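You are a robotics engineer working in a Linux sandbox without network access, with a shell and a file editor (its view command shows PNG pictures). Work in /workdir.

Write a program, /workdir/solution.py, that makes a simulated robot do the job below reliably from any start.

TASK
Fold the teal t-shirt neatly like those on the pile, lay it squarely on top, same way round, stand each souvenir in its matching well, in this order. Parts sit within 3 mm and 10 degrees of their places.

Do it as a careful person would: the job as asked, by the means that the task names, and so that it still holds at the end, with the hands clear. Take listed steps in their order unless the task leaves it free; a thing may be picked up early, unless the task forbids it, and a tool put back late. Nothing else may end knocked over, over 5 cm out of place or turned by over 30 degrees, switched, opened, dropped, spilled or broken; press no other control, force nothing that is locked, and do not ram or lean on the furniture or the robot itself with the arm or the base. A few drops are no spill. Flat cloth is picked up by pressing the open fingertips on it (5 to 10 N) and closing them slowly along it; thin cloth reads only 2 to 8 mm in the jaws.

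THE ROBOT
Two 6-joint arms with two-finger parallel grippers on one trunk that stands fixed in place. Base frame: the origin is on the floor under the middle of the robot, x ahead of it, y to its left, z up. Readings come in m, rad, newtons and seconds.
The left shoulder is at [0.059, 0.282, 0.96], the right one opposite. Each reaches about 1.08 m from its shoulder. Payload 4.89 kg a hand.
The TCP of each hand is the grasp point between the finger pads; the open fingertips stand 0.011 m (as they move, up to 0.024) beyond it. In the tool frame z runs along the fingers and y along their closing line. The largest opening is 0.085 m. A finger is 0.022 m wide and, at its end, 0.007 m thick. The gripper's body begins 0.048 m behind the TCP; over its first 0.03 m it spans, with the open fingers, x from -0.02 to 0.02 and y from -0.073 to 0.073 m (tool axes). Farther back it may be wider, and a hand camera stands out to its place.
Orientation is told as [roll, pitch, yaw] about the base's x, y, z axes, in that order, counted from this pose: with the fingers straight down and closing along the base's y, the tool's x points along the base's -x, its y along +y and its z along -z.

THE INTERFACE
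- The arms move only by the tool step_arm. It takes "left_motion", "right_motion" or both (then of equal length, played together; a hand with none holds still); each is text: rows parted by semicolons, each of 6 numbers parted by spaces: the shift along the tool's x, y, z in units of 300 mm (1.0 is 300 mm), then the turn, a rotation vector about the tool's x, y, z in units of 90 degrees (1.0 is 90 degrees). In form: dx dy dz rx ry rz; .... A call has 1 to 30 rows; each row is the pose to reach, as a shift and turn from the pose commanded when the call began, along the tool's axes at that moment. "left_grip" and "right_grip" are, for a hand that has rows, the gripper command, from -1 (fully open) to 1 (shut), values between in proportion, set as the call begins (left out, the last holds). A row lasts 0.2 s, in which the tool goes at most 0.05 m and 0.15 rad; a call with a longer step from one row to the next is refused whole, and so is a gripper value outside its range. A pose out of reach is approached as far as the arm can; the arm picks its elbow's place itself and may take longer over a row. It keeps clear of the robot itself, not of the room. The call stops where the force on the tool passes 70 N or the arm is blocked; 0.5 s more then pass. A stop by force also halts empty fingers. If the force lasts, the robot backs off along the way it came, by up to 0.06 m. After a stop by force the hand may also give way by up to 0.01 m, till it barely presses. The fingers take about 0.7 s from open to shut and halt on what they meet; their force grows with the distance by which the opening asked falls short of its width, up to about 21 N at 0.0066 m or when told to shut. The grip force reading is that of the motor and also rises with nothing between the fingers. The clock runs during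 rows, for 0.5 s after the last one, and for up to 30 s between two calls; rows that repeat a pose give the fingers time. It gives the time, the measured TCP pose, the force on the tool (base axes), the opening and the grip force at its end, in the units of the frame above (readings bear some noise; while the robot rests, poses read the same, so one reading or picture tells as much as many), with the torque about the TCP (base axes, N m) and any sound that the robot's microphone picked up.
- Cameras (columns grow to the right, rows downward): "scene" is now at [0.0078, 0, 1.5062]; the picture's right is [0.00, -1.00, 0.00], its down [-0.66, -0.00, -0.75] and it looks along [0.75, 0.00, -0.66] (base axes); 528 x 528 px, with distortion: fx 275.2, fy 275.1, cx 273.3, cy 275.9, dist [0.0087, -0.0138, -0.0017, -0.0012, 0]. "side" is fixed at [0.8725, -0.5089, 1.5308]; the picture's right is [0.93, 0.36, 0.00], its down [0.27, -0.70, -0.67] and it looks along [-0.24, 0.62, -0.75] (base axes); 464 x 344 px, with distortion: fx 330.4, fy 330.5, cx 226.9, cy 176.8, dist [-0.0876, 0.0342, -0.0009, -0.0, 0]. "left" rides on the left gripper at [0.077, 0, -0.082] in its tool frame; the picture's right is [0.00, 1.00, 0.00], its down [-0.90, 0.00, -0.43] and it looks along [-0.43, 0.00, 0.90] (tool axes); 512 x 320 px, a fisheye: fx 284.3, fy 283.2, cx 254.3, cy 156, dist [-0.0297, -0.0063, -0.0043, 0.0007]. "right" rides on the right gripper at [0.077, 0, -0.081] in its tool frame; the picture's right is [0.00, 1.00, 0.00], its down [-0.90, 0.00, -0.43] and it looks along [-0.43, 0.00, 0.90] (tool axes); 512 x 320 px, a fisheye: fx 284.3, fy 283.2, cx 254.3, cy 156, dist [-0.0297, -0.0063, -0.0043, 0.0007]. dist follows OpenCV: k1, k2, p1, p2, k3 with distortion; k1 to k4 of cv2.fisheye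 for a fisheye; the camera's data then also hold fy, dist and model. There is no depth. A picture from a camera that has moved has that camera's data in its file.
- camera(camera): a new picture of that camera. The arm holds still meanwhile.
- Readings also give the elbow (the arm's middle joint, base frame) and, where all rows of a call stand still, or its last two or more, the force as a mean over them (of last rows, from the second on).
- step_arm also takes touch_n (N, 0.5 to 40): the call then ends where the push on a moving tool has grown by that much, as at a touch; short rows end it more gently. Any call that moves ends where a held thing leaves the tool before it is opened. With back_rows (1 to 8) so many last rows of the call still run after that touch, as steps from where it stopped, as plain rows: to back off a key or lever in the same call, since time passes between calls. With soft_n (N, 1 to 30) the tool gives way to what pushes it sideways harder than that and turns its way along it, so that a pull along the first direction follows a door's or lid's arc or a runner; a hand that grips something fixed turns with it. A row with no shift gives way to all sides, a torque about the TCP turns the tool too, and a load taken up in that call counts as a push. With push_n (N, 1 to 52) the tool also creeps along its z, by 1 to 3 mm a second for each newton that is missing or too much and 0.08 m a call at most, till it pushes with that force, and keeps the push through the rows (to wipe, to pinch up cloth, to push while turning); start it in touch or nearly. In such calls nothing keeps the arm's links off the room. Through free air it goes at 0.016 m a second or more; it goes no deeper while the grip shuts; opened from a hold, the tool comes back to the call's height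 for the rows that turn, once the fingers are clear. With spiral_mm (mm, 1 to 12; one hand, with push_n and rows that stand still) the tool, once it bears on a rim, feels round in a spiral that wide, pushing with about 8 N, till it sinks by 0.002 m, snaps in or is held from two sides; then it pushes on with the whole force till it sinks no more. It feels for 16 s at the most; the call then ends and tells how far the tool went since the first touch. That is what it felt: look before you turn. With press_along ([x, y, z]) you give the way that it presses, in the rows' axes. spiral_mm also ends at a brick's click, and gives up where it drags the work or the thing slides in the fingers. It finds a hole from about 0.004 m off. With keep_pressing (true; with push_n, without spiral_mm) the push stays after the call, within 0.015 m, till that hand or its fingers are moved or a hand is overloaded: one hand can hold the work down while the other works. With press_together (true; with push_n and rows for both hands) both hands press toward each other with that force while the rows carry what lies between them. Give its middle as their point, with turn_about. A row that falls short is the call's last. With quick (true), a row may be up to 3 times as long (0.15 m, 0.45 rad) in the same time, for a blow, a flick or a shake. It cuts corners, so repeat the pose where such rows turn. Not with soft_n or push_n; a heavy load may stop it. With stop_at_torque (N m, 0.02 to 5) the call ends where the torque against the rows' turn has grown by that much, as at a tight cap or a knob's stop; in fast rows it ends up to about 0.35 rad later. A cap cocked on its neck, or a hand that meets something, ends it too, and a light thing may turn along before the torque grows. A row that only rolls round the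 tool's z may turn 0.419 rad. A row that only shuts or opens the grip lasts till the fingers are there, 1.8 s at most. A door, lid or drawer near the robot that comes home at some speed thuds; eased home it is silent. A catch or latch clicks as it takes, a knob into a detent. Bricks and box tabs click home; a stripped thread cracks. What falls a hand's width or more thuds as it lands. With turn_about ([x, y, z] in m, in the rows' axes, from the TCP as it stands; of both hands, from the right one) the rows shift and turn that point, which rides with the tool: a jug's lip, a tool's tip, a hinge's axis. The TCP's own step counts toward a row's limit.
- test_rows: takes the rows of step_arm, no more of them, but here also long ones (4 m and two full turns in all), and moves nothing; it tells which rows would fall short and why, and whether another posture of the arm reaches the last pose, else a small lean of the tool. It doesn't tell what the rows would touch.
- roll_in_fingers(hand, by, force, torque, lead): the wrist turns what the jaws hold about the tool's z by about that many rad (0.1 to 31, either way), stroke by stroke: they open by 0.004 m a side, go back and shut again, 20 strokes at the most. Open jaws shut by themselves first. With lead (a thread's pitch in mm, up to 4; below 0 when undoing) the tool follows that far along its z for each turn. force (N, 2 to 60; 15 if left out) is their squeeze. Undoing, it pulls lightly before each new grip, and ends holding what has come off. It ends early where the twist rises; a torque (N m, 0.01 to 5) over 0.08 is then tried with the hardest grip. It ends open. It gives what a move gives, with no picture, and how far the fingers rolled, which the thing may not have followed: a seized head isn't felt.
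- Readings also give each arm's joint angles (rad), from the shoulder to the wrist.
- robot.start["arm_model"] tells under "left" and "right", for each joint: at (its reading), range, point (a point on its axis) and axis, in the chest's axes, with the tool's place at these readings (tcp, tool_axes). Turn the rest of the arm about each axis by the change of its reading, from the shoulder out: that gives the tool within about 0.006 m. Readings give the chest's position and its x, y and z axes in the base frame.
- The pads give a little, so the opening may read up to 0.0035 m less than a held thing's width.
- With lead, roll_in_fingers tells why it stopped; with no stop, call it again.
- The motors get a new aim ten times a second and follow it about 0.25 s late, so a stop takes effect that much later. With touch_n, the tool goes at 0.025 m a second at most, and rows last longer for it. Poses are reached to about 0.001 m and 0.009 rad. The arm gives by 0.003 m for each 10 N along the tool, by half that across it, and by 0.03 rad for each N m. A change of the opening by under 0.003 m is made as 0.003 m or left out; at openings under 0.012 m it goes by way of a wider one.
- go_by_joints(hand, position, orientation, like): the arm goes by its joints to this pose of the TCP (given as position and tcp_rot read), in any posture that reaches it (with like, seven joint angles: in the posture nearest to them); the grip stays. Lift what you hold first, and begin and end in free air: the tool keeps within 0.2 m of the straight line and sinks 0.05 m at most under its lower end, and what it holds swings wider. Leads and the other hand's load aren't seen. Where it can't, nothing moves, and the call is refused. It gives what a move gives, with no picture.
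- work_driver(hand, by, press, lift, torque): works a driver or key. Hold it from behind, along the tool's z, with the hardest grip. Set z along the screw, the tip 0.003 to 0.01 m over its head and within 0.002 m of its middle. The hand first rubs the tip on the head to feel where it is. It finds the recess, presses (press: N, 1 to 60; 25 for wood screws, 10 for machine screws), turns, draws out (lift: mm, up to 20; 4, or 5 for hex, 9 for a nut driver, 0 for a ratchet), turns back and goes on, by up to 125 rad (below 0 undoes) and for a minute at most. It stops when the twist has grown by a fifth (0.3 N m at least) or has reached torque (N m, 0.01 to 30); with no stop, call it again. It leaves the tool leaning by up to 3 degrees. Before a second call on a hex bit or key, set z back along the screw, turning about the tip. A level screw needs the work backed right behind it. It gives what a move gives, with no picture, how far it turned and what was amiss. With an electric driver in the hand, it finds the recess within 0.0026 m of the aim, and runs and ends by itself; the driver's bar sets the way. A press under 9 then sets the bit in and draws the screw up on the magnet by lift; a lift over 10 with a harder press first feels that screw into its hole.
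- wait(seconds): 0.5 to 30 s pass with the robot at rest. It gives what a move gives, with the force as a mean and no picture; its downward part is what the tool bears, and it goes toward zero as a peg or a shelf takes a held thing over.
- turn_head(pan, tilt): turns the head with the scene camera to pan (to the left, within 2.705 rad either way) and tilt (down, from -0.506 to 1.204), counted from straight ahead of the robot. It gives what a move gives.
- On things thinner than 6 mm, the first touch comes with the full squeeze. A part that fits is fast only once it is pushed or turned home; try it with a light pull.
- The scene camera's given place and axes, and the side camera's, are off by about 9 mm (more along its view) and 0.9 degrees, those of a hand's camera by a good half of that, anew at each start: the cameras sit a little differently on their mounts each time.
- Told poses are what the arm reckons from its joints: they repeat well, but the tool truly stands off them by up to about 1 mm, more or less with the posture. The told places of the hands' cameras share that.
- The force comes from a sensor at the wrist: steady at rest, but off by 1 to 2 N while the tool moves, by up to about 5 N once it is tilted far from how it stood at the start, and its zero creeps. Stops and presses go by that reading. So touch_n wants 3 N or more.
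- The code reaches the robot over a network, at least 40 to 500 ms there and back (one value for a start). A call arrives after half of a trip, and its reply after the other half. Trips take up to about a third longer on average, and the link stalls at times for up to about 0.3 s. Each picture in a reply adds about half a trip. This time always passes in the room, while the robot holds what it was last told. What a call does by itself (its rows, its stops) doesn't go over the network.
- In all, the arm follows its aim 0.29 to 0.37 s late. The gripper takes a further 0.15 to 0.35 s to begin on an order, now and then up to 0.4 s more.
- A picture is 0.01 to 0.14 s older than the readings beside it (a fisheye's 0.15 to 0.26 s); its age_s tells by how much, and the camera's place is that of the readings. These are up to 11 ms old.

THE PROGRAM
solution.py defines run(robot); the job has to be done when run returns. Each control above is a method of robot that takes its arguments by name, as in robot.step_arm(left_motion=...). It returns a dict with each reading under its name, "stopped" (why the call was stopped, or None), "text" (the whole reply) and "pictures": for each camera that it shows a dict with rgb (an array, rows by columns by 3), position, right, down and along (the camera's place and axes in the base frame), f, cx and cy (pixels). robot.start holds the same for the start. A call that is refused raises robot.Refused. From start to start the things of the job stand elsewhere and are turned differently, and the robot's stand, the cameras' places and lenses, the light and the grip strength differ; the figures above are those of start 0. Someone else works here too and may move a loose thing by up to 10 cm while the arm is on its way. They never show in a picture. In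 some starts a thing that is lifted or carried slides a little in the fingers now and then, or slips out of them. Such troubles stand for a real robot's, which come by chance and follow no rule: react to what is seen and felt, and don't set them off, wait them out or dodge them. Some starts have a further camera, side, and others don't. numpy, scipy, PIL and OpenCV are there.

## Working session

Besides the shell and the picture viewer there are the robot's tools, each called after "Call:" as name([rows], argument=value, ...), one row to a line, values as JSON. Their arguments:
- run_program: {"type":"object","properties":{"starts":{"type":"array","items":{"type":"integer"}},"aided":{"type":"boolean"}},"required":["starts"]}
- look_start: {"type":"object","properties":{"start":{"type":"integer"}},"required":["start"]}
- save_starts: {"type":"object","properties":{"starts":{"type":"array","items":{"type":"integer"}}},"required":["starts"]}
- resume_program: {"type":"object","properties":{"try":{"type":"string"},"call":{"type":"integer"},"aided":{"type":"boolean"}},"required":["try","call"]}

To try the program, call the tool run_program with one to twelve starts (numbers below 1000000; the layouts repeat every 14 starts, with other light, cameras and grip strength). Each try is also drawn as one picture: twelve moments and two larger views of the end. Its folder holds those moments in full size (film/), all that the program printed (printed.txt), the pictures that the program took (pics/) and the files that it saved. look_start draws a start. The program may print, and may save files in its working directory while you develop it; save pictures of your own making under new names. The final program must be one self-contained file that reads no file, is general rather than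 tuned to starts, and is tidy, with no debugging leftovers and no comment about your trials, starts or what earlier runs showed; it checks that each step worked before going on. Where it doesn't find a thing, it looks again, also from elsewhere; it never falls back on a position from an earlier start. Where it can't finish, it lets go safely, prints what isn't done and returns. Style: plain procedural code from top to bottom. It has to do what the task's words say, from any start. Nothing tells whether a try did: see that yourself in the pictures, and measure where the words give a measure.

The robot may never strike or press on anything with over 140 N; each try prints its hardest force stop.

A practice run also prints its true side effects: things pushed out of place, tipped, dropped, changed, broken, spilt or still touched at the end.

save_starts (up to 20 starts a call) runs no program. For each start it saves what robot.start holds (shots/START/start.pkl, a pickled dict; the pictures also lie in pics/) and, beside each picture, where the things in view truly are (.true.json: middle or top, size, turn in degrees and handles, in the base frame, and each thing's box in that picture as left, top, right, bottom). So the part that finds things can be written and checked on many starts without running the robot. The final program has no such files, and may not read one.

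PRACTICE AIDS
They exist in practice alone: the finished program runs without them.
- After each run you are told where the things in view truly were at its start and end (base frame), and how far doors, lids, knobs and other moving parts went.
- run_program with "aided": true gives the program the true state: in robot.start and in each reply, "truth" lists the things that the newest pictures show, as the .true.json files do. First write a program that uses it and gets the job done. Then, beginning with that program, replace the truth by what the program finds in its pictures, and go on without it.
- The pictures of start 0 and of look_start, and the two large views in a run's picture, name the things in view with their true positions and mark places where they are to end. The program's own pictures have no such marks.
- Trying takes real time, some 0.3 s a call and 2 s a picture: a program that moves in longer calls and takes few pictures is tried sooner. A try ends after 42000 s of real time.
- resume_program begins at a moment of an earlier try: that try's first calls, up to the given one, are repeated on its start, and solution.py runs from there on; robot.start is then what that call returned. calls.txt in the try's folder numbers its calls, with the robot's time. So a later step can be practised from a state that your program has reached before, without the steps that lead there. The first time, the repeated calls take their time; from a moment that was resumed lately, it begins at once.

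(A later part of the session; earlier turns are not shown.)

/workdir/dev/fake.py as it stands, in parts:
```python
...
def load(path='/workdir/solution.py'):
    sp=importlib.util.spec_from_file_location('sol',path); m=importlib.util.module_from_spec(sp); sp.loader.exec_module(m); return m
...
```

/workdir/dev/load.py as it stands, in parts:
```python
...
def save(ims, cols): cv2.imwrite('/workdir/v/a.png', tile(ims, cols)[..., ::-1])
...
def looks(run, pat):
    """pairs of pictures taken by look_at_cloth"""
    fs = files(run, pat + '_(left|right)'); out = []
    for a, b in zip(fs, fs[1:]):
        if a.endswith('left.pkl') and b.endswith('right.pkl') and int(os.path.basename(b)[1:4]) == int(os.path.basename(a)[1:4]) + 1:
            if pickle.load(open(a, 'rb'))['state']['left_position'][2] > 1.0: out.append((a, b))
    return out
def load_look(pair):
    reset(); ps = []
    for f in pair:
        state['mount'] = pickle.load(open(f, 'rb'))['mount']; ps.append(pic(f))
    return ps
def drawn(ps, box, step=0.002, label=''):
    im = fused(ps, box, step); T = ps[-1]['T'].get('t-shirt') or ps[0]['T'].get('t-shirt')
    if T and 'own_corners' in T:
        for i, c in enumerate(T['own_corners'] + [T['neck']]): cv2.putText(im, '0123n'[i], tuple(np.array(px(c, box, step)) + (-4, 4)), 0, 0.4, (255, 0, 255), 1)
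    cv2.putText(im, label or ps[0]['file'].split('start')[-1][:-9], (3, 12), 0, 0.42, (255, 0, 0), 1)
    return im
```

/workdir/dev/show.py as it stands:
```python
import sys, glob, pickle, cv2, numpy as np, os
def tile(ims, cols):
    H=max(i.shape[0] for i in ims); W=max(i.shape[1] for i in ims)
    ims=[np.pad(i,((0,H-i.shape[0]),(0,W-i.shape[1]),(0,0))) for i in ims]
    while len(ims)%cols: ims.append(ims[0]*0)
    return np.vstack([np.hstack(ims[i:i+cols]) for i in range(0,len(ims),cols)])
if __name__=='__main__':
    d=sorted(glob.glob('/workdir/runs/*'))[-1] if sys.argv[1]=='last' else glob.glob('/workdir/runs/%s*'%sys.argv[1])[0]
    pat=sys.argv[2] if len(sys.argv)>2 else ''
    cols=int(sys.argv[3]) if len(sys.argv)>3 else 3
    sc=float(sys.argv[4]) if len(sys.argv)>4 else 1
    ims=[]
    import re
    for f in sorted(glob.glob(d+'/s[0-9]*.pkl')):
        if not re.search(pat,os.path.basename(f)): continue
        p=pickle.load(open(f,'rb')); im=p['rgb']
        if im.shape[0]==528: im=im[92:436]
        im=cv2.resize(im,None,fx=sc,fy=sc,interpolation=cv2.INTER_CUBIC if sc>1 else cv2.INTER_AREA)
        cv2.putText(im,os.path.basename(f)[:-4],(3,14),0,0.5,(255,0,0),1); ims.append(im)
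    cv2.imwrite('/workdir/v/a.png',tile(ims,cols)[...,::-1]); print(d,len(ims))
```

Call:
run_program(starts=[0,1,2,3,4,5,6,7,8,9,10,11], aided=true)

```text
start 0: the program ran to its end; ended at 862 s after 398 calls; force stops 0; side effects: none; picture: runs/022_start0/film.png
truly, at the start (base frame, m): teal t-shirt middle [0.744, -0.255, 0.766], its own corners (two of the hem, then the upper outer ends) [[0.692, -0.284, 0.746], [0.713, -0.235, 0.742], [0.758, -0.288, 0.741], [0.727, -0.11, 0.747]], the middle of its top edge [0.78, -0.213, 0.742], 20% lying open; souvenir stand middle [0.896, 0.136, 0.747], turned -163.0 degrees; white souvenir pawn middle [0.691, 0.142, 0.762], turned -91.0 degrees; yellow souvenir cube middle [0.836, 0.264, 0.752], turned 6.0 degrees; red souvenir house middle [0.809, 0.013, 0.758], turned -1.0 degrees; purple souvenir tower middle [0.677, 0.294, 0.767], turned 101.0 degrees; orange souvenir vase middle [0.708, -0.007, 0.763], turned 61.0 degrees
truly, at the end (base frame, m): teal t-shirt middle [0.767, 0.058, 0.772], its own corners (two of the hem, then the upper outer ends) [[0.804, 0.092, 0.766], [0.802, 0.005, 0.741], [0.626, 0.036, 0.749], [0.809, 0.064, 0.805]], the middle of its top edge [0.777, 0.044, 0.77], 17% lying open; souvenir stand middle [0.895, 0.136, 0.747], turned -163.0 degrees; white souvenir pawn middle [0.929, 0.1, 0.77], turned -82.0 degrees; yellow souvenir cube middle [0.885, 0.085, 0.76], turned 17.0 degrees; red souvenir house middle [0.895, 0.136, 0.766], turned 18.0 degrees; purple souvenir tower middle [0.902, 0.186, 0.775], turned 107.0 degrees; orange souvenir vase middle [0.859, 0.171, 0.771], turned 48.0 degrees; folded teal t-shirt middle [0.878, -0.503, 0.771],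 turned -124.0 degrees; folded teal t-shirt middle [0.882, -0.506, 0.75], turned -125.0 degrees
result the shirt does not lie squarely on the pile
rope the shirt stays tangled
rope the shirt stays tangled
spread the shirt slipped out
Not done: the shirt; the shirt slipped out
t 861.3 ['house', 'cube', 'vase', 'pawn', 'tower']

start 1: the program ran to its end; ended at 872 s after 434 calls; force stops 0; side effects: none; picture: runs/022_start1/film.png
truly, at the start (base frame, m): teal t-shirt middle [0.861, -0.228, 0.766], its own corners (two of the hem, then the upper outer ends) [[0.818, -0.27, 0.746], [0.825, -0.217, 0.742], [0.882, -0.255, 0.741], [0.804, -0.094, 0.747]], the middle of its top edge [0.883, -0.177, 0.742], 20% lying open; souvenir stand middle [0.885, 0.235, 0.747], turned -54.0 degrees; white souvenir pawn middle [0.821, 0.095, 0.762], turned 174.0 degrees; yellow souvenir cube middle [0.729, 0.234, 0.752], turned 75.0 degrees; red souvenir house middle [1.028, -0.001, 0.758], turned 112.0 degrees; purple souvenir tower middle [0.764, -0.145, 0.767], turned 67.0 degrees; orange souvenir vase middle [0.749, -0.033, 0.763], turned 11.0 degrees
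truly, at the end (base frame, m): teal t-shirt middle [0.816, 0.037, 0.764], its own corners (two of the hem, then the upper outer ends) [[0.81, 0.213, 0.75], [0.78, 0.057, 0.741], [0.826, -0.124, 0.741], [0.804, -0.045, 0.745]], the middle of its top edge [0.814, -0.054, 0.787], 21% lying open; souvenir stand middle [0.885, 0.235, 0.747], turned -54.0 degrees; white souvenir pawn middle [0.909, 0.279, 0.77], turned 177.0 degrees; yellow souvenir cube middle [0.935, 0.241, 0.76], turned 36.0 degrees; red souvenir house middle [0.884, 0.235, 0.766], turned 126.0 degrees; purple souvenir tower middle [0.835, 0.227, 0.775], turned 36.0 degrees; orange souvenir vase middle [0.863, 0.189, 0.771], turned 18.0 degrees; folded teal t-shirt middle [0.825, -0.613, 0.771], turned -107.0 degrees; folded teal t-shirt middle [0.832, -0.623, 0.75], turned -109.0 degrees
result the shirt does not lie squarely on the pile
rope the shirt is out of reach
spread the shirt stays tangled
spread the shirt stays tangled
Not done: the shirt; the shirt stays tangled
t 872.3 ['house', 'cube', 'vase', 'pawn', 'tower']

start 2: the program ran to its end; ended at 743 s after 377 calls; force stops 0; side effects: none; picture: runs/022_start2/film.png
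truly, at the start (base frame, m): teal t-shirt middle [0.873, -0.325, 0.766], its own corners (two of the hem, then the upper outer ends) [[0.825, -0.36, 0.746], [0.84, -0.308, 0.742], [0.891, -0.355, 0.741], [0.838, -0.183, 0.747]], the middle of its top edge [0.904, -0.278, 0.742], 20% lying open; souvenir stand middle [0.934, 0.164, 0.747], turned -143.0 degrees; white souvenir pawn middle [0.77, -0.024, 0.762], turned -117.0 degrees; yellow souvenir cube middle [0.857, -0.127, 0.752], turned 142.0 degrees; red souvenir house middle [0.676, 0.246, 0.758], turned -102.0 degrees; purple souvenir tower middle [0.791, 0.022, 0.767], turned -4.0 degrees; orange souvenir vase middle [0.773, 0.111, 0.763], turned -160.0 degrees
truly, at the end (base frame, m): teal t-shirt middle [0.907, -0.074, 0.751], its own corners (two of the hem, then the upper outer ends) [[1.001, 0.119, 0.741], [0.749, 0.052, 0.742], [0.896, -0.287, 0.75], [0.76, 0.008, 0.744]], the middle of its top edge [0.883, -0.242, 0.747], 39% lying open; souvenir stand middle [0.936, 0.161, 0.747], turned -142.0 degrees; white souvenir pawn middle [0.98, 0.138, 0.77], turned -65.0 degrees; yellow souvenir cube middle [0.945, 0.111, 0.76], turned 127.0 degrees; red souvenir house middle [0.936, 0.16, 0.766], turned -143.0 degrees; purple souvenir tower middle [0.926, 0.21, 0.775], turned 37.0 degrees; orange souvenir vase middle [0.889, 0.181, 0.771], turned -163.0 degrees; folded teal t-shirt middle [0.849, -0.615, 0.771], turned -65.0 degrees
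half the shirt is not folded neatly
rope the arms were held up
spread the shirt lies the wrong way up
spread the shirt lies the wrong way up
Not done: the shirt; the shirt lies the wrong way up
t 742.8 ['house', 'cube', 'vase', 'pawn', 'tower']

start 3: the program ran to its end; ended at 1057 s after 664 calls; force stops 0; side effects: none; picture: runs/022_start3/film.png
truly, at the start (base frame, m): teal t-shirt middle [0.753, -0.377, 0.766], its own corners (two of the hem, then the upper outer ends) [[0.693, -0.38, 0.746], [0.734, -0.345, 0.742], [0.75, -0.412, 0.741], [0.801, -0.239, 0.747]], the middle of its top edge [0.804, -0.355, 0.742], 20% lying open; souvenir stand middle [0.933, 0.16, 0.747], turned -130.0 degrees; white souvenir pawn middle [0.686, 0.164, 0.762], turned -30.0 degrees; yellow souvenir cube middle [0.819, -0.02, 0.752], turned 137.0 degrees; red souvenir house middle [0.707, 0.067, 0.758], turned -5.0 degrees; purple souvenir tower middle [0.745, 0.243, 0.767], turned 96.0 degrees; orange souvenir vase middle [0.723, -0.155, 0.763], turned -95.0 degrees
truly, at the end (base frame, m): teal t-shirt middle [0.766, 0.076, 0.759], its own corners (two of the hem, then the upper outer ends) [[0.848, 0.114, 0.744], [0.731, 0.176, 0.784], [0.678, 0.065, 0.741], [0.833, -0.075, 0.746]], the middle of its top edge [0.763, -0.059, 0.745], 26% lying open; souvenir stand middle [0.933, 0.164, 0.747], turned -129.0 degrees; white souvenir pawn middle [0.981, 0.153, 0.77], turned 10.0 degrees; yellow souvenir cube middle [0.953, 0.117, 0.76], turned 141.0 degrees; red souvenir house middle [0.728, 0.047, 0.772], turned -99.0 degrees; purple souvenir tower middle [0.912, 0.21, 0.775], turned 51.0 degrees; orange souvenir vase middle [0.882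, 0.175, 0.771], turned -106.0 degrees; folded teal t-shirt middle [0.777, -0.618, 0.771], turned -84.0 degrees; folded teal t-shirt middle [0.791, -0.618, 0.75], turned -86.0 degrees
result the shirt does not lie squarely on the pile
rope the shirt stays tangled
rope the shirt is not in view
rope the shirt stays tangled
seat-house the house is not in its well
Not done: the shirt; the shirt stays tangled
Not done: the house; the house is not in its well
t 1057.2 ['cube', 'vase', 'pawn', 'tower']

start 4: the program ran to its end; ended at 839 s after 528 calls; force stops 0; side effects: none; picture: runs/022_start4/film.png
truly, at the start (base frame, m): teal t-shirt middle [0.742, -0.218, 0.766], its own corners (two of the hem, then the upper outer ends) [[0.685, -0.236, 0.746], [0.716, -0.192, 0.742], [0.748, -0.253, 0.741], [0.755, -0.073, 0.747]], the middle of its top edge [0.786, -0.184, 0.742], 20% lying open; souvenir stand middle [0.774, 0.062, 0.747], turned 11.0 degrees; white souvenir pawn middle [0.856, 0.294, 0.762], turned 96.0 degrees; yellow souvenir cube middle [0.687, 0.196, 0.752], turned -104.0 degrees; red souvenir house middle [0.925, 0.181, 0.758], turned -4.0 degrees; purple souvenir tower middle [0.923, -0.034, 0.767], turned -161.0 degrees; orange souvenir vase middle [0.614, 0.033, 0.763], turned 38.0 degrees
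truly, at the end (base frame, m): teal t-shirt middle [0.728, -0.064, 0.758], its own corners (two of the hem, then the upper outer ends) [[0.778, -0.109, 0.798], [0.809, -0.179, 0.743], [0.642, 0.105, 0.742], [0.776, -0.075, 0.741]], the middle of its top edge [0.723, 0.035, 0.749], 26% lying open; souvenir stand middle [0.773, 0.062, 0.747], turned 10.0 degrees; white souvenir pawn middle [0.742, 0.102, 0.77], turned 85.0 degrees; yellow souvenir cube middle [0.787, 0.111, 0.76], turned -80.0 degrees; red souvenir house middle [0.772, 0.061, 0.766], turned 11.0 degrees; purple souvenir tower middle [0.698, -0.004, 0.782], turned -142.0 degrees; orange souvenir vase middle [0.803, 0.021, 0.771], turned 47.0 degrees; folded teal t-shirt middle [0.853, -0.578, 0.771], turned -85.0 degrees; folded teal t-shirt middle [0.867, -0.579, 0.75], turned -88.0 degrees
lay the shirt slipped out
rope the shirt stays tangled
half the shirt is not folded neatly
spread the shirt stays tangled
seat-tower cannot find the tower
Not done: the shirt; the shirt stays tangled
Not done: the tower; cannot find the tower
t 838.7 ['house', 'cube', 'vase', 'pawn']

start 5: the program ran to its end; ended at 770 s after 432 calls; force stops 0; side effects: none; picture: runs/022_start5/film.png
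truly, at the start (base frame, m): teal t-shirt middle [0.836, -0.254, 0.766], its own corners (two of the hem, then the upper outer ends) [[0.779, -0.273, 0.746], [0.809, -0.228, 0.742], [0.843, -0.288, 0.741], [0.846, -0.109, 0.747]], the middle of its top edge [0.879, -0.219, 0.742], 21% lying open; souvenir stand middle [0.927, 0.188, 0.747], turned -145.0 degrees; white souvenir pawn middle [0.689, 0.013, 0.762], turned -130.0 degrees; yellow souvenir cube middle [0.709, 0.223, 0.752], turned 115.0 degrees; red souvenir house middle [0.786, 0.151, 0.758], turned -64.0 degrees; purple souvenir tower middle [0.72, 0.13, 0.767], turned -17.0 degrees; orange souvenir vase middle [0.65, 0.092, 0.763], turned 89.0 degrees
truly, at the end (base frame, m): teal t-shirt middle [0.821, 0.079, 0.77], its own corners (two of the hem, then the upper outer ends) [[0.859, 0.028, 0.761], [0.806, -0.061, 0.773], [0.78, 0.18, 0.813], [0.815, 0.18, 0.741]], the middle of its top edge [0.839, 0.211, 0.758], 20% lying open; souvenir stand middle [0.928, 0.19, 0.747], turned -145.0 degrees; white souvenir pawn middle [0.972, 0.167, 0.77], turned -98.0 degrees; yellow souvenir cube middle [0.934, 0.139, 0.76], turned 125.0 degrees; red souvenir house middle [0.928, 0.19, 0.766], turned -145.0 degrees; purple souvenir tower middle [0.92, 0.239, 0.775], turned -54.0 degrees; orange souvenir vase middle [0.882, 0.212, 0.771], turned 93.0 degrees
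result the shirt does not lie squarely on the pile
rope the shirt stays tangled
spread the shirt stays tangled
rope the shirt stays tangled
Not done: the shirt; the shirt stays tangled
t 769.4 ['house', 'cube', 'vase', 'pawn', 'tower']

start 6: the program ran to its end; ended at 693 s after 392 calls; force stops 0; side effects: none; picture: runs/022_start6/film.png
truly, at the start (base frame, m): teal t-shirt middle [0.754, -0.257, 0.766], its own corners (two of the hem, then the upper outer ends) [[0.713, -0.301, 0.746], [0.719, -0.247, 0.742], [0.777, -0.284, 0.741], [0.695, -0.124, 0.747]], the middle of its top edge [0.776, -0.206, 0.742], 20% lying open; souvenir stand middle [0.897, 0.117, 0.747], turned 65.0 degrees; white souvenir pawn middle [0.736, 0.244, 0.762], turned -51.0 degrees; yellow souvenir cube middle [0.808, 0.228, 0.752], turned 91.0 degrees; red souvenir house middle [0.641, 0.013, 0.758], turned -78.0 degrees; purple souvenir tower middle [0.657, 0.287, 0.767], turned -132.0 degrees; orange souvenir vase middle [0.642, 0.14, 0.763], turned 129.0 degrees
truly, at the end (base frame, m): teal t-shirt middle [0.926, -0.073, 0.755], its own corners (two of the hem, then the upper outer ends) [[0.881, -0.153, 0.761], [1.029, -0.343, 0.749], [0.764, -0.117, 0.747], [0.807, 0.056, 0.741]], the middle of its top edge [0.919, 0.059, 0.771], 33% lying open; souvenir stand middle [0.899, 0.117, 0.747], turned 66.0 degrees; white souvenir pawn middle [0.849, 0.116, 0.77], turned -56.0 degrees; yellow souvenir cube middle [0.867, 0.158, 0.76], turned 67.0 degrees; red souvenir house middle [0.899, 0.117, 0.766], turned -113.0 degrees; purple souvenir tower middle [0.931, 0.079, 0.775], turned -114.0 degrees; orange souvenir vase middle [0.95, 0.12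, 0.771], turned 154.0 degrees; folded teal t-shirt middle [0.84, -0.519, 0.771], turned -115.0 degrees; folded teal t-shirt middle [0.846, -0.525, 0.75], turned -118.0 degrees
half the shirt is not folded neatly
rope the shirt stays tangled
rope the shirt stays tangled
spread the shirt stays tangled
Not done: the shirt; the shirt stays tangled
t 692.5 ['house', 'cube', 'vase', 'pawn', 'tower']

start 7: the program ran to its end; ended at 644 s after 402 calls; force stops 0; side effects: none; picture: runs/022_start7/film.png
truly, at the start (base frame, m): teal t-shirt middle [0.835, -0.301, 0.766], its own corners (two of the hem, then the upper outer ends) [[0.785, -0.334, 0.746], [0.802, -0.283, 0.742], [0.851, -0.332, 0.741], [0.805, -0.158, 0.747]], the middle of its top edge [0.867, -0.255, 0.742], 20% lying open; souvenir stand middle [0.894, 0.064, 0.747], turned 99.0 degrees; white souvenir pawn middle [0.864, -0.193, 0.762], turned -167.0 degrees; yellow souvenir cube middle [0.727, 0.041, 0.752], turned 64.0 degrees; red souvenir house middle [0.684, 0.149, 0.758], turned -83.0 degrees; purple souvenir tower middle [0.738, 0.204, 0.767], turned 44.0 degrees; orange souvenir vase middle [0.753, -0.107, 0.763], turned -84.0 degrees
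truly, at the end (base frame, m): teal t-shirt middle [0.923, -0.073, 0.751], its own corners (two of the hem, then the upper outer ends) [[0.736, 0.127, 0.742], [0.745, -0.212, 0.75], [0.989, -0.309, 0.754], [0.977, 0.1, 0.749]], the middle of its top edge [0.949, -0.077, 0.774], 50% lying open; souvenir stand middle [0.895, 0.067, 0.747], turned 100.0 degrees; white souvenir pawn middle [0.855, 0.037, 0.77], turned -158.0 degrees; yellow souvenir cube middle [0.846, 0.082, 0.76], turned 100.0 degrees; red souvenir house middle [0.895, 0.067, 0.766], turned -80.0 degrees; purple souvenir tower middle [0.943, 0.052, 0.775], turned 100.0 degrees; orange souvenir vase middle [0.936, 0.098, 0.771], turned -84.0 degrees
half the shirt is not folded neatly
rope the shirt stays tangled
spread the shirt lies the wrong way up
spread the shirt lies the wrong way up
Not done: the shirt; the shirt lies the wrong way up
t 644.3 ['house', 'cube', 'vase', 'pawn', 'tower']

start 8: the program ran to its end; ended at 588 s after 372 calls; force stops 0; side effects: none; picture: runs/022_start8/film.png
truly, at the start (base frame, m): teal t-shirt middle [0.85, -0.216, 0.766], its own corners (two of the hem, then the upper outer ends) [[0.805, -0.255, 0.746], [0.815, -0.202, 0.742], [0.87, -0.245, 0.741], [0.803, -0.078, 0.747]], the middle of its top edge [0.876, -0.167, 0.742], 20% lying open; souvenir stand middle [0.823, 0.086, 0.747], turned -4.0 degrees; white souvenir pawn middle [0.82, 0.266, 0.762], turned 59.0 degrees; yellow souvenir cube middle [0.883, 0.304, 0.752], turned 54.0 degrees; red souvenir house middle [0.711, 0.308, 0.758], turned -83.0 degrees; purple souvenir tower middle [0.64, 0.168, 0.767], turned 102.0 degrees; orange souvenir vase middle [0.636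, 0.23, 0.763], turned 82.0 degrees; folded teal t-shirt middle [0.745, -0.529, 0.771], turned -77.0 degrees; folded teal t-shirt middle [0.758, -0.528, 0.75], turned -80.0 degrees
truly, at the end (base frame, m): teal t-shirt middle [0.816, -0.081, 0.767], its own corners (two of the hem, then the upper outer ends) [[0.796, -0.029, 0.762], [0.773, -0.062, 0.796], [0.748, -0.022, 0.741], [0.92, -0.228, 0.744]], the middle of its top edge [0.716, -0.112, 0.742], 21% lying open; souvenir stand middle [0.823, 0.088, 0.747], turned -4.0 degrees; white souvenir pawn middle [0.804, 0.135, 0.77], turned 55.0 degrees; yellow souvenir cube middle [0.849, 0.132, 0.76], turned 86.0 degrees; red souvenir house middle [0.823, 0.088, 0.766], turned -4.0 degrees; purple souvenir tower middle [0.798, 0.046, 0.775], turned 86.0 degrees; orange souvenir vase middle [0.844, 0.042, 0.771], turned 69.0 degrees; folded teal t-shirt middle [0.745, -0.529, 0.771], turned -77.0 degrees; folded teal t-shirt middle [0.758, -0.528, 0.75], turned -80.0 degrees
half the shirt is not folded neatly
spread the shirt stays tangled
rope the shirt is not in view
spread the shirt slipped out
Not done: the shirt; the shirt slipped out
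t 588.0 ['house', 'cube', 'vase', 'pawn', 'tower']

start 9: the program ran to its end; ended at 846 s after 464 calls; force stops 0; side effects: none; picture: runs/022_start9/film.png
truly, at the start (base frame, m): teal t-shirt middle [0.826, -0.127, 0.766], its own corners (two of the hem, then the upper outer ends) [[0.766, -0.125, 0.746], [0.81, -0.094, 0.742], [0.821, -0.162, 0.741], [0.886, 0.006, 0.747]], the middle of its top edge [0.879, -0.109, 0.742], 20% lying open; souvenir stand middle [0.845, 0.183, 0.747], turned -108.0 degrees; white souvenir pawn middle [0.733, 0.337, 0.762], turned -16.0 degrees; yellow souvenir cube middle [0.638, 0.005, 0.752], turned -35.0 degrees; red souvenir house middle [0.721, 0.276, 0.758], turned -120.0 degrees; purple souvenir tower middle [0.63, 0.242, 0.767], turned 35.0 degrees; orange souvenir vase middle [0.826, 0.339, 0.763], turned -170.0 degrees; folded teal t-shirt middle [0.854, -0.488, 0.771], turned -58.0 degrees
truly, at the end (base frame, m): teal t-shirt middle [0.874, -0.476, 0.789], its own corners (two of the hem, then the upper outer ends) [[0.849, -0.364, 0.783], [0.933, -0.583, 0.776], [0.993, -0.468, 0.753], [0.919, -0.36, 0.747]], the middle of its top edge [0.998, -0.401, 0.742], 36% lying open; souvenir stand middle [0.845, 0.183, 0.747], turned -108.0 degrees; white souvenir pawn middle [0.894, 0.189, 0.77], turned -9.0 degrees; yellow souvenir cube middle [0.88, 0.146, 0.76], turned -19.0 degrees; red souvenir house middle [0.845, 0.182, 0.766], turned -109.0 degrees; purple souvenir tower middle [0.809, 0.218, 0.775], turned 73.0 degrees; orange souvenir vase middle [0.795, 0.174, 0.771], turned -158.0 degrees; folded teal t-shirt middle [0.848, -0.496, 0.771], turned -59.0 degrees;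 folded teal t-shirt middle [0.859, -0.494, 0.75], turned -61.0 degrees
half the shirt is not folded neatly
rope the shirt is not in view
spread the shirt lies the wrong way up
result the shirt does not lie squarely on the pile
Not done: the shirt; the shirt does not lie squarely on the pile
t 846.0 ['house', 'cube', 'vase', 'pawn', 'tower']

start 10: the program ran to its end; ended at 781 s after 462 calls; force stops 0; side effects: none; picture: runs/022_start10/film.png
truly, at the start (base frame, m): teal t-shirt middle [0.825, -0.372, 0.766], its own corners (two of the hem, then the upper outer ends) [[0.767, -0.389, 0.746], [0.799, -0.345, 0.742], [0.83, -0.407, 0.741], [0.841, -0.227, 0.747]], the middle of its top edge [0.869, -0.339, 0.742], 20% lying open; souvenir stand middle [0.869, 0.124, 0.747], turned 100.0 degrees; white souvenir pawn middle [0.857, -0.002, 0.762], turned -74.0 degrees; yellow souvenir cube middle [0.611, -0.056, 0.752], turned 96.0 degrees; red souvenir house middle [0.747, 0.219, 0.758], turned 76.0 degrees; purple souvenir tower middle [0.666, 0.046, 0.767], turned 58.0 degrees; orange souvenir vase middle [0.637, 0.136, 0.763], turned 144.0 degrees
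truly, at the end (base frame, m): teal t-shirt middle [0.95, -0.07, 0.751], its own corners (two of the hem, then the upper outer ends) [[0.889, -0.055, 0.753], [0.933, 0.191, 0.751], [0.794, -0.037, 0.743], [0.831, -0.229, 0.741]], the middle of its top edge [0.959, -0.253, 0.75], 39% lying open; souvenir stand middle [0.865, 0.122, 0.747], turned 101.0 degrees; white souvenir pawn middle [0.825, 0.093, 0.77], turned -74.0 degrees; yellow souvenir cube middle [0.817, 0.137, 0.76], turned 100.0 degrees; red souvenir house middle [0.865, 0.122, 0.766], turned 101.0 degrees; purple souvenir tower middle [0.913, 0.109, 0.775], turned 100.0 degrees; orange souvenir vase middle [0.905, 0.153, 0.771], turned 150.0 degrees
lay the shirt slipped out
rope the shirt stays tangled
spread the shirt lies the wrong way up
spread the shirt stays tangled
Not done: the shirt; the shirt stays tangled
t 780.8 ['house', 'cube', 'vase', 'pawn', 'tower']

start 11: the program ran to its end; ended at 685 s after 411 calls; force stops 0; side effects: none; picture: runs/022_start11/film.png
truly, at the start (base frame, m): teal t-shirt middle [0.748, -0.418, 0.766], its own corners (two of the hem, then the upper outer ends) [[0.689, -0.425, 0.746], [0.727, -0.387, 0.742], [0.749, -0.453, 0.741], [0.787, -0.277, 0.747]], the middle of its top edge [0.798, -0.392, 0.742], 21% lying open; souvenir stand middle [0.858, -0.077, 0.747], turned 115.0 degrees; white souvenir pawn middle [0.664, 0.009, 0.762], turned -45.0 degrees; yellow souvenir cube middle [1.024, 0.005, 0.752], turned -155.0 degrees; red souvenir house middle [0.732, -0.113, 0.758], turned -95.0 degrees; purple souvenir tower middle [0.612, -0.113, 0.767], turned -46.0 degrees; orange souvenir vase middle [0.806, 0.099, 0.763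], turned 23.0 degrees; folded teal t-shirt middle [0.812, -0.707, 0.771], turned -77.0 degrees
truly, at the end (base frame, m): teal t-shirt middle [0.816, -0.256, 0.765], its own corners (two of the hem, then the upper outer ends) [[0.79, -0.221, 0.742], [0.824, -0.357, 0.745], [0.847, -0.416, 0.741], [0.735, -0.115, 0.741]], the middle of its top edge [0.853, -0.262, 0.778], 23% lying open; souvenir stand middle [0.853, -0.072, 0.747], turned 115.0 degrees; white souvenir pawn middle [0.823, -0.112, 0.77], turned -27.0 degrees; yellow souvenir cube middle [0.803, -0.069, 0.76], turned -154.0 degrees; red souvenir house middle [0.853, -0.072, 0.766], turned 115.0 degrees; purple souvenir tower middle [0.904, -0.072, 0.775], turned -65.0 degrees; orange souvenir vase middle [0.884, -0.03, 0.771], turned 47.0 degrees
spread the shirt stays tangled
rope the shirt stays tangled
rope the shirt stays tangled
spread the shirt stays tangled
Not done: the shirt; the shirt stays tangled
t 684.9 ['house', 'cube', 'vase', 'pawn', 'tower']
```

```bash
cd /workdir
for s in 0 1 2 3 4 5 6 7 8 9 10 11; do echo "--- $s"; awk '/== over/{exit} {print}' runs/022_start$s/log.txt | grep 'spread?\|neat?\|square?\|hem?\|FAULT\|packet\| half \|tips' | cut -c1-150; done
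```

```text
--- 0
[163.7|635] tips 0.4958
[199.3|1511] hem? 0.3254 1.0228 0.0
[239.5|2486] spread? 0.4551 0.1478 -0.226 0.2002
[296.3|3413] half [0.6109, 0.0111, 0.0] [0.9965, -0.0834, 0.0] length 0.4458 0.3982 -0.0614 0.084 [[0.41, -0.28, -0.87], [0.35, 0.24, -0.9]]
[318.7|4045] neat? 0.1938 0.2123 0.2263 0.8697
[346.9|4123] packet [0.8022, 0.0053, 0.0] 0.0107 0.1938 neck [-0.2114, 0.0139, 0.0]
[386.7|5280] square? [-0.0011, 0.0077] -0.0477 -0.0007 757
[386.7|5280] FAULT square
--- 1
[198.4|964] tips 0.492
[233.1|2027] hem? 0.3214 1.0414 0.0
[268.4|2773] spread? 0.4437 0.144 -0.2294 0.1962
[318.2|3567] half [0.6682, 0.0004, 0.0] [0.9983, -0.0576, 0.0] length 0.4408 0.3524 -0.0687 0.1121 [[0.41, -0.28, -0.87], [0.38, 0.26, -0.89]]
[341.8|4140] neat? 0.1942 0.23 0.2165 0.8647
[365.8|4197] packet [0.8823, -0.0018, 0.0] 0.005 0.1942 neck [-0.2234, 0.0023, 0.0]
--- 2
[176.2|862] tips 0.4999
[211.6|1860] hem? 0.3254 1.0314 0.0
[247.4|2696] spread? 0.4428 0.1483 -0.2389 0.2027
[301.0|3596] half [0.6096, -0.0041, 0.0] [0.9983, -0.0585, 0.0] length 0.432 0.386 -0.052 0.0948 [[0.35, -0.24, -0.9], [0.32, 0.22, -0.92]]
[322.0|4163] neat? 0.1804 0.23 0.2102 0.8347
[322.0|4163] FAULT neat
--- 3
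[152.7|620] tips 0.5181
[184.2|1440] hem? 0.3331 1.0183 0.0
[216.1|2265] spread? 0.4586 0.1541 -0.22 0.2085
[260.5|3006] half [0.5846, -0.0129, 0.0] [0.9992, -0.0392, 0.0] length 0.4551 0.4059 -0.0536 0.0967 [[0.32, -0.22, -0.92], [0.32, 0.22, -0.92]]
[277.8|3468] neat? 0.1919 0.2278 0.2071 0.8889
[299.3|3534] packet [0.7908, -0.017, 0.0] -0.0414 0.1919 neck [-0.223, 0.0086, 0.0]
[329.2|4357] square? [0.0153, 0.0089] -0.0309 0.0084 795
--- 4
[139.8|530] tips 0.5104
[172.4|1368] hem? 0.326 1.0343 0.0
[202.8|2176] spread? 0.4572 0.148 -0.204 0.2141
[244.4|2872] half [0.5808, -0.0209, 0.0] [0.9999, 0.0135, 0.0] length 0.4474 0.4025 -0.0885 0.0576 [[0.32, -0.22, -0.92], [0.32, 0.22, -0.92]]
[261.5|3364] neat? 0.1982 0.2177 0.2162 0.9011
[281.5|3424] packet [0.7821, -0.0353, 0.0] -0.0114 0.1982 neck [-0.2142, 0.0137, 0.0]
[295.1|4016] FAULT left
--- 5
[148.2|605] tips 0.5193
[181.2|1422] hem? 0.3336 1.0318 0.0
[213.0|2255] spread? 0.4532 0.1532 -0.218 0.2181
[258.4|3020] half [0.609, -0.0157, 0.0] [0.9999, -0.0108, 0.0] length 0.4515 0.4029 -0.0741 0.0799 [[0.41, -0.28, -0.87], [0.35, 0.24, -0.9]]
[275.9|3485] neat? 0.1957 0.2162 0.2184 0.8924
[298.1|3562] packet [0.8023, -0.0226, 0.0] -0.0193 0.1957 neck [-0.2132, 0.0011, 0.0]
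[332.7|4635] square? [-0.0001, 0.0261] -0.046 0.0086 792
--- 6
[150.0|865] tips 0.518
[183.4|1873] hem? 0.325 1.0288 0.0
[219.7|2776] spread? 0.4501 0.1466 -0.21 0.203
[269.6|3720] half [0.6054, 0.0082, 0.0] [0.9992, -0.0391, 0.0] length 0.4385 0.3935 -0.1189 0.0917 [[0.35, -0.24, -0.9], [0.32, 0.22, -0.92]]
[286.7|4095] neat? 0.2266 0.2409 0.252 0.8389
--- 7
[145.9|644] tips 0.5035
[172.8|1366] hem? 0.3238 1.0186 0.0
[203.7|2225] spread? 0.4502 0.1473 -0.216 0.1979
[249.1|3027] half [0.6219, 0.0108, 0.0] [0.9978, -0.0666, 0.0] length 0.4416 0.3961 -0.0932 0.0652 [[0.47, -0.32, -0.83], [0.35, 0.24, -0.9]]
[265.6|3445] neat? 0.2032 0.2314 0.2325 0.8611
[265.6|3445] FAULT neat
--- 8
[111.2|570] tips 0.4836
[140.7|1329] hem? 0.3153 1.0338 0.0
[169.1|2159] spread? 0.4441 0.1484 -0.2409 0.1971
[217.7|3054] half [0.5928, -0.0119, 0.0] [0.9985, -0.0554, 0.0] length 0.4385 0.3874 -0.0611 0.0893 [[0.32, -0.22, -0.92], [0.32, 0.22, -0.92]]
[236.5|3622] neat? 0.1835 0.2576 0.2255 0.8092
--- 9
[136.4|757] tips 0.5192
[170.1|1959] hem? 0.3309 1.0375 0.0
[204.7|2758] spread? 0.4527 0.1482 -0.218 0.1911
[254.6|3734] half [0.6011, -0.0099, 0.0] [0.9981, -0.0617, 0.0] length 0.4404 0.3948 -0.0464 0.0944 [[0.35, -0.24, -0.9], [0.32, 0.22, -0.92]]
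[274.4|4184] neat? 0.188 0.2453 0.2275 0.8232
--- 10
[144.5|630] tips 0.5198
[173.3|1360] hem? 0.3363 1.0195 0.0
[201.1|2083] spread? 0.4479 0.1521 -0.218 0.2101
[251.2|2951] half [0.6134, -0.0128, 0.0] [0.9991, -0.0416, 0.0] length 0.4447 0.3955 -0.0632 0.0932 [[0.41, -0.28, -0.87], [0.35, 0.24, -0.9]]
[270.0|3442] neat? 0.198 0.223 0.226 0.8739
[291.4|3507] packet [0.8174, -0.0144, 0.0] 0.0171 0.198 neck [-0.2157, 0.0035, 0.0]
[306.7|4021] FAULT both
--- 11
[182.3|715] tips 0.5236
[211.5|1586] hem? 0.4628 0.9278 227.16
[211.5|1586] tips 0.4678
[246.5|2725] hem? 0.4755 0.8299 170.68
[246.5|2725] tips 0.4792
[276.0|3519] hem? 0.4603 0.7918 50.8
```

```bash
cd /workdir && cat dev/onpile.py; cat dev/checks.py; cat dev/sideview.py; ls runs/022_start1/*.pkl | sed 's/.*\/s//' | tr '\n' ' '
```

```text
"""onpile.py RUNS [pattern]: final top views in the pile's frame with the pile's rectangle"""
exec(open('/workdir/dev/load.py').read())
ims=[]
for r in sys.argv[1].split(','):
  for d in sorted(glob.glob('/workdir/runs/'+r),key=lambda d:(d.split('_start')[0],int(d.split('start')[-1]))):
    run=os.path.basename(d); fs=files(run,(sys.argv[2] if len(sys.argv)>2 else 'result')+'_right')
    if not fs: continue
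    L=[l for l in open(d+'/log.txt') if 'see pile' in l]
    before=[l for l in open(d+'/log.txt').read().split('== lay\n')[0].split('\n') if 'see pile' in l][-1]
    w=np.array(eval(re.search(r'pile (\[.*?\])',before).group(1))); m=re.search(r'err (\[.*?\]) (\S+)',before)
    if m: w=w-np.r_[np.array(eval(m.group(1)))/1000,np.radians(float(m.group(2)))]
    p=load_look([fs[0]])[0]; step=0.001
    a,b=np.mgrid[0.19:-0.19:-step,0.17:-0.17:-step]
    uv=project(p,placed(np.stack([a,b,0*a],-1),w,0.79)).astype(np.float32)
    im=np.clip(cv2.remap(p['rgb'],uv[...,0],uv[...,1],cv2.INTER_CUBIC)*1.25,0,255).astype(np.uint8)
    P=lambda x,y:(int((0.17-y)/step),int((0.19-x)/step))
    cv2.rectangle(im,P(0.122,0.1075),P(-0.122,-0.1075),(255,255,255),1); cv2.rectangle(im,P(0.137,0.1225),P(-0.137,-0.1225),(255,0,0),1)
    T=p['T'].get('t-shirt'); out=[]
    if T:
        for i,c in enumerate(T['own_corners']+[T['neck']]):
            q=spin(-UP*w[2])@(np.array(c)-level(w,0)); out.append(q.round(3).tolist()); cv2.putText(im,'0123n'[i],tuple(np.array(P(*q[:2]))+(-4,4)),0,0.45,(255,0,255),1)
        print(run,'h0',out[0],'h1',out[1],'n',out[4],'top',T['top_z'])
    cv2.putText(im,run,(3,12),0,0.45,(255,0,0),1); ims.append(im)
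save(ims,4)
"""checks.py RUNS: measures of the spread shirt, the packet and the finished pile"""
exec(open('/workdir/dev/load.py').read())
ims=[]
for r in sys.argv[1].split(','):
  for d in sorted(glob.glob('/workdir/runs/'+r),key=lambda d:(d.split('_start')[0],int(d.split('start')[-1]))):
    run=os.path.basename(d); L=looks(run,'sides'); H=looks(run,'half')
    if not L: continue
    ps=load_look(L[0]); pts=cloth_points(ps); along=shirt_axis(pts); neck=find_neck(pts,along)
    up,aside=(pts-neck)@along,(pts-neck)@np.cross(UP,along)
    sl=[(aside*s)[up<0.22].max()-(aside*s)[np.abs(up-0.3)<0.03].max() for s in (1,-1)]
    ar=[((up<0.24)&(aside*s>(aside*s)[np.abs(up-0.3)<0.03].max())).sum()*0.04 for s in (1,-1)]
    txt='%s len %.3f sleeves %s %s body %.3f area %.4f'%(run,up.max(),np.round(sl,3),np.round(ar),np.ptp(aside[np.abs(up-0.3)<0.03]),len(pts)*4e-6)
    ims.append(drawn(ps,(0.5,1.12,-0.3,0.3),0.002,run+' %d %d'%tuple(ar)))
    if H:
        ps=load_look(H[-1]); pts=cloth_points(ps,z=TABLE+0.012); fold,yaw,w=packet_fold(pts); q=(pts-fold)@spin(UP*yaw)
        txt+=' | packet w %.3f len %.3f y %.3f %.3f fill %.2f area %.4f'%(w,-q[:,0].min(),q[:,1].min(),q[:,1].max(),len(q)*4e-6/np.ptp(q[:,0])/np.ptp(q[:,1]),len(q)*4e-6)
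    print(txt)
save(ims,6)
"""sideview.py RUNS PATTERN [size]: crops round the shirt in the saved scene and side pictures"""
exec(open('/workdir/dev/load.py').read())
ims=[]; half=float(sys.argv[3]) if len(sys.argv)>3 else 0.2
for r in sys.argv[1].split(','):
  for d in sorted(glob.glob('/workdir/runs/'+r),key=lambda d:(d.split('_start')[0],int(d.split('start')[-1]))):
    run=os.path.basename(d)
    for f in files(run,sys.argv[2]):
        p=load_look([f])[0]; T=p['T'].get('t-shirt')
        if not T: continue
        c=np.array(T['centre']); u,v=project(p,c); s=int(half*p['f']/np.linalg.norm(c-p['position']))
        im=cv2.getRectSubPix(p['rgb'],(2*s,2*s),(float(u),float(v))); im=cv2.resize(im,(300,300),interpolation=cv2.INTER_CUBIC)
        im=np.clip(im*1.25,0,255).astype(np.uint8); cv2.putText(im,run[3:]+os.path.basename(f)[4:-4],(3,12),0,0.42,(255,0,0),1); ims.append(im)
save(ims,6); print(len(ims))
001_ready_left.pkl 002_ready_right.pkl 003_ready_scene.pkl 004_ready_left.pkl 005_ready_right.pkl 006_ready_left.pkl 007_clear_right.pkl 008_clear_right.pkl 009_clear_left.pkl 010_clear_left.pkl 011_clear_left.pkl 012_clear_left.pkl 013_clear_left.pkl 014_clear_left.pkl 015_clear_left.pkl 016_clear_left.pkl 017_clear_left.pkl 018_clear_left.pkl 019_clear_left.pkl 020_clear_left.pkl 021_rope_left.pkl 022_rope_right.pkl 023_rope_right.pkl 024_rope_left.pkl 025_rope_right.pkl 026_rope_left.pkl 027_rope_right.pkl 028_spread_left.pkl 029_spread_right.pkl 030_hem_left.pkl 031_hem_right.pkl 032_sides_left.pkl 033_sides_right.pkl 034_sides_left.pkl 035_sides_right.pkl 036_sides_left.pkl 037_sides_right.pkl 038_half_left.pkl 039_half_right.pkl 040_fetch_right.pkl 041_fetch_right.pkl 042_lay-hang_scene.pkl 043_lay-hang_side.pkl 044_result-result_scene.pkl 045_result-result_side.pkl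 046_result_right.pkl 047_result-trouble_scene.pkl 048_result-trouble_side.pkl 049_over-over_scene.pkl 050_over-over_side.pkl 051_over_right.pkl 052_over_right.pkl 053_rope_left.pkl 054_rope_right.pkl 055_rope_right.pkl 056_rope_left.pkl 057_rope_right.pkl 058_rope_left.pkl 059_rope_right.pkl 060_rope-trouble_scene.pkl 061_rope-trouble_side.pkl 062_over-over_scene.pkl 063_over-over_side.pkl 064_over_right.pkl 065_rope_left.pkl 066_rope_right.pkl 067_rope_right.pkl 068_rope_left.pkl 069_rope_right.pkl 070_rope_left.pkl 071_rope_right.pkl 072_spread_left.pkl 073_spread_right.pkl 074_spread_left.pkl 075_spread_right.pkl 076_spread-trouble_scene.pkl 077_spread-trouble_side.pkl 078_over-over_scene.pkl 079_over-over_side.pkl 080_over_right.pkl 081_rope_left.pkl 082_rope_right.pkl 083_rope_right.pkl 084_rope_right.pkl 085_rope_left.pkl 086_rope_right.pkl 087_rope_left.pkl 088_rope_right.pkl 089_spread_left.pkl 090_spread_right.pkl 091_spread_left.pkl 092_spread_right.pkl 093_spread-trouble_scene.pkl 094_spread-trouble_side.pkl 095_return_right.pkl 096_stand_left.pkl 097_stand_left.pkl 098_seat-house_left.pkl 099_seat-house_left.pkl 100_seat-house_left.pkl 101_seat-house_left.pkl 102_seat-cube_left.pkl 103_seat-cube_left.pkl 104_seat-cube_left.pkl 105_seat-cube_left.pkl 106_seat-vase_left.pkl 107_seat-vase_left.pkl 108_seat-vase_left.pkl 109_seat-vase_left.pkl 110_seat-pawn_left.pkl 111_seat-pawn_left.pkl 112_seat-pawn_left.pkl 113_seat-pawn_left.pkl 114_seat-tower_left.pkl 115_seat-tower_left.pkl 116_seat-tower_left.pkl 117_seat-tower_left.pkl 
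```

```bash
cd /workdir && python3 dev/onpile.py '022_*' && cp v/a.png v/b.png && cat > dev/t32.py <<'E'
exec(open('/workdir/dev/load.py').read())
ims=[]
for r in sys.argv[1].split(','):
  for d in sorted(glob.glob('/workdir/runs/'+r),key=lambda d:(d.split('_start')[0],int(d.split('start')[-1]))):
    run=os.path.basename(d); H=looks(run,'half'); L=looks(run,'sides')
    if not H: continue
    n=int(os.path.basename(H[0][0])[1:4]); L=[l for l in L if int(os.path.basename(l[0])[1:4])<n]
    ims.append(drawn(load_look(L[-1]),(0.53,1.12,-0.2,0.18),0.002,run[3:]+' strip %d'%len(L)))
    ims.append(drawn(load_look(H[0]),(0.53,1.12,-0.2,0.18),0.002,run[3:]))
save(ims,8)
E
python3 dev/t32.py '022_*'
```

```text
022_start0 h0 [0.114, 0.031, 0.787] h1 [0.127, -0.067, 0.782] n [0.109, 0.005, 0.794] top 0.821
022_start1 h0 [-0.118, 0.049, 0.742] h1 [-0.113, -0.039, 0.783] n [-0.039, 0.141, 0.744] top 0.827
022_start3 h0 [0.12, 0.03, 0.786] h1 [0.126, -0.063, 0.789] n [0.125, 0.008, 0.786] top 0.821
022_start5 h0 [0.117, 0.126, 0.744] h1 [0.118, -0.05, 0.791] n [0.113, -0.014, 0.789] top 0.819
022_start9 h0 [0.062, 0.111, 0.785] h1 [0.02, -0.119, 0.776] n [0.17, 0.0, 0.742] top 0.823
```

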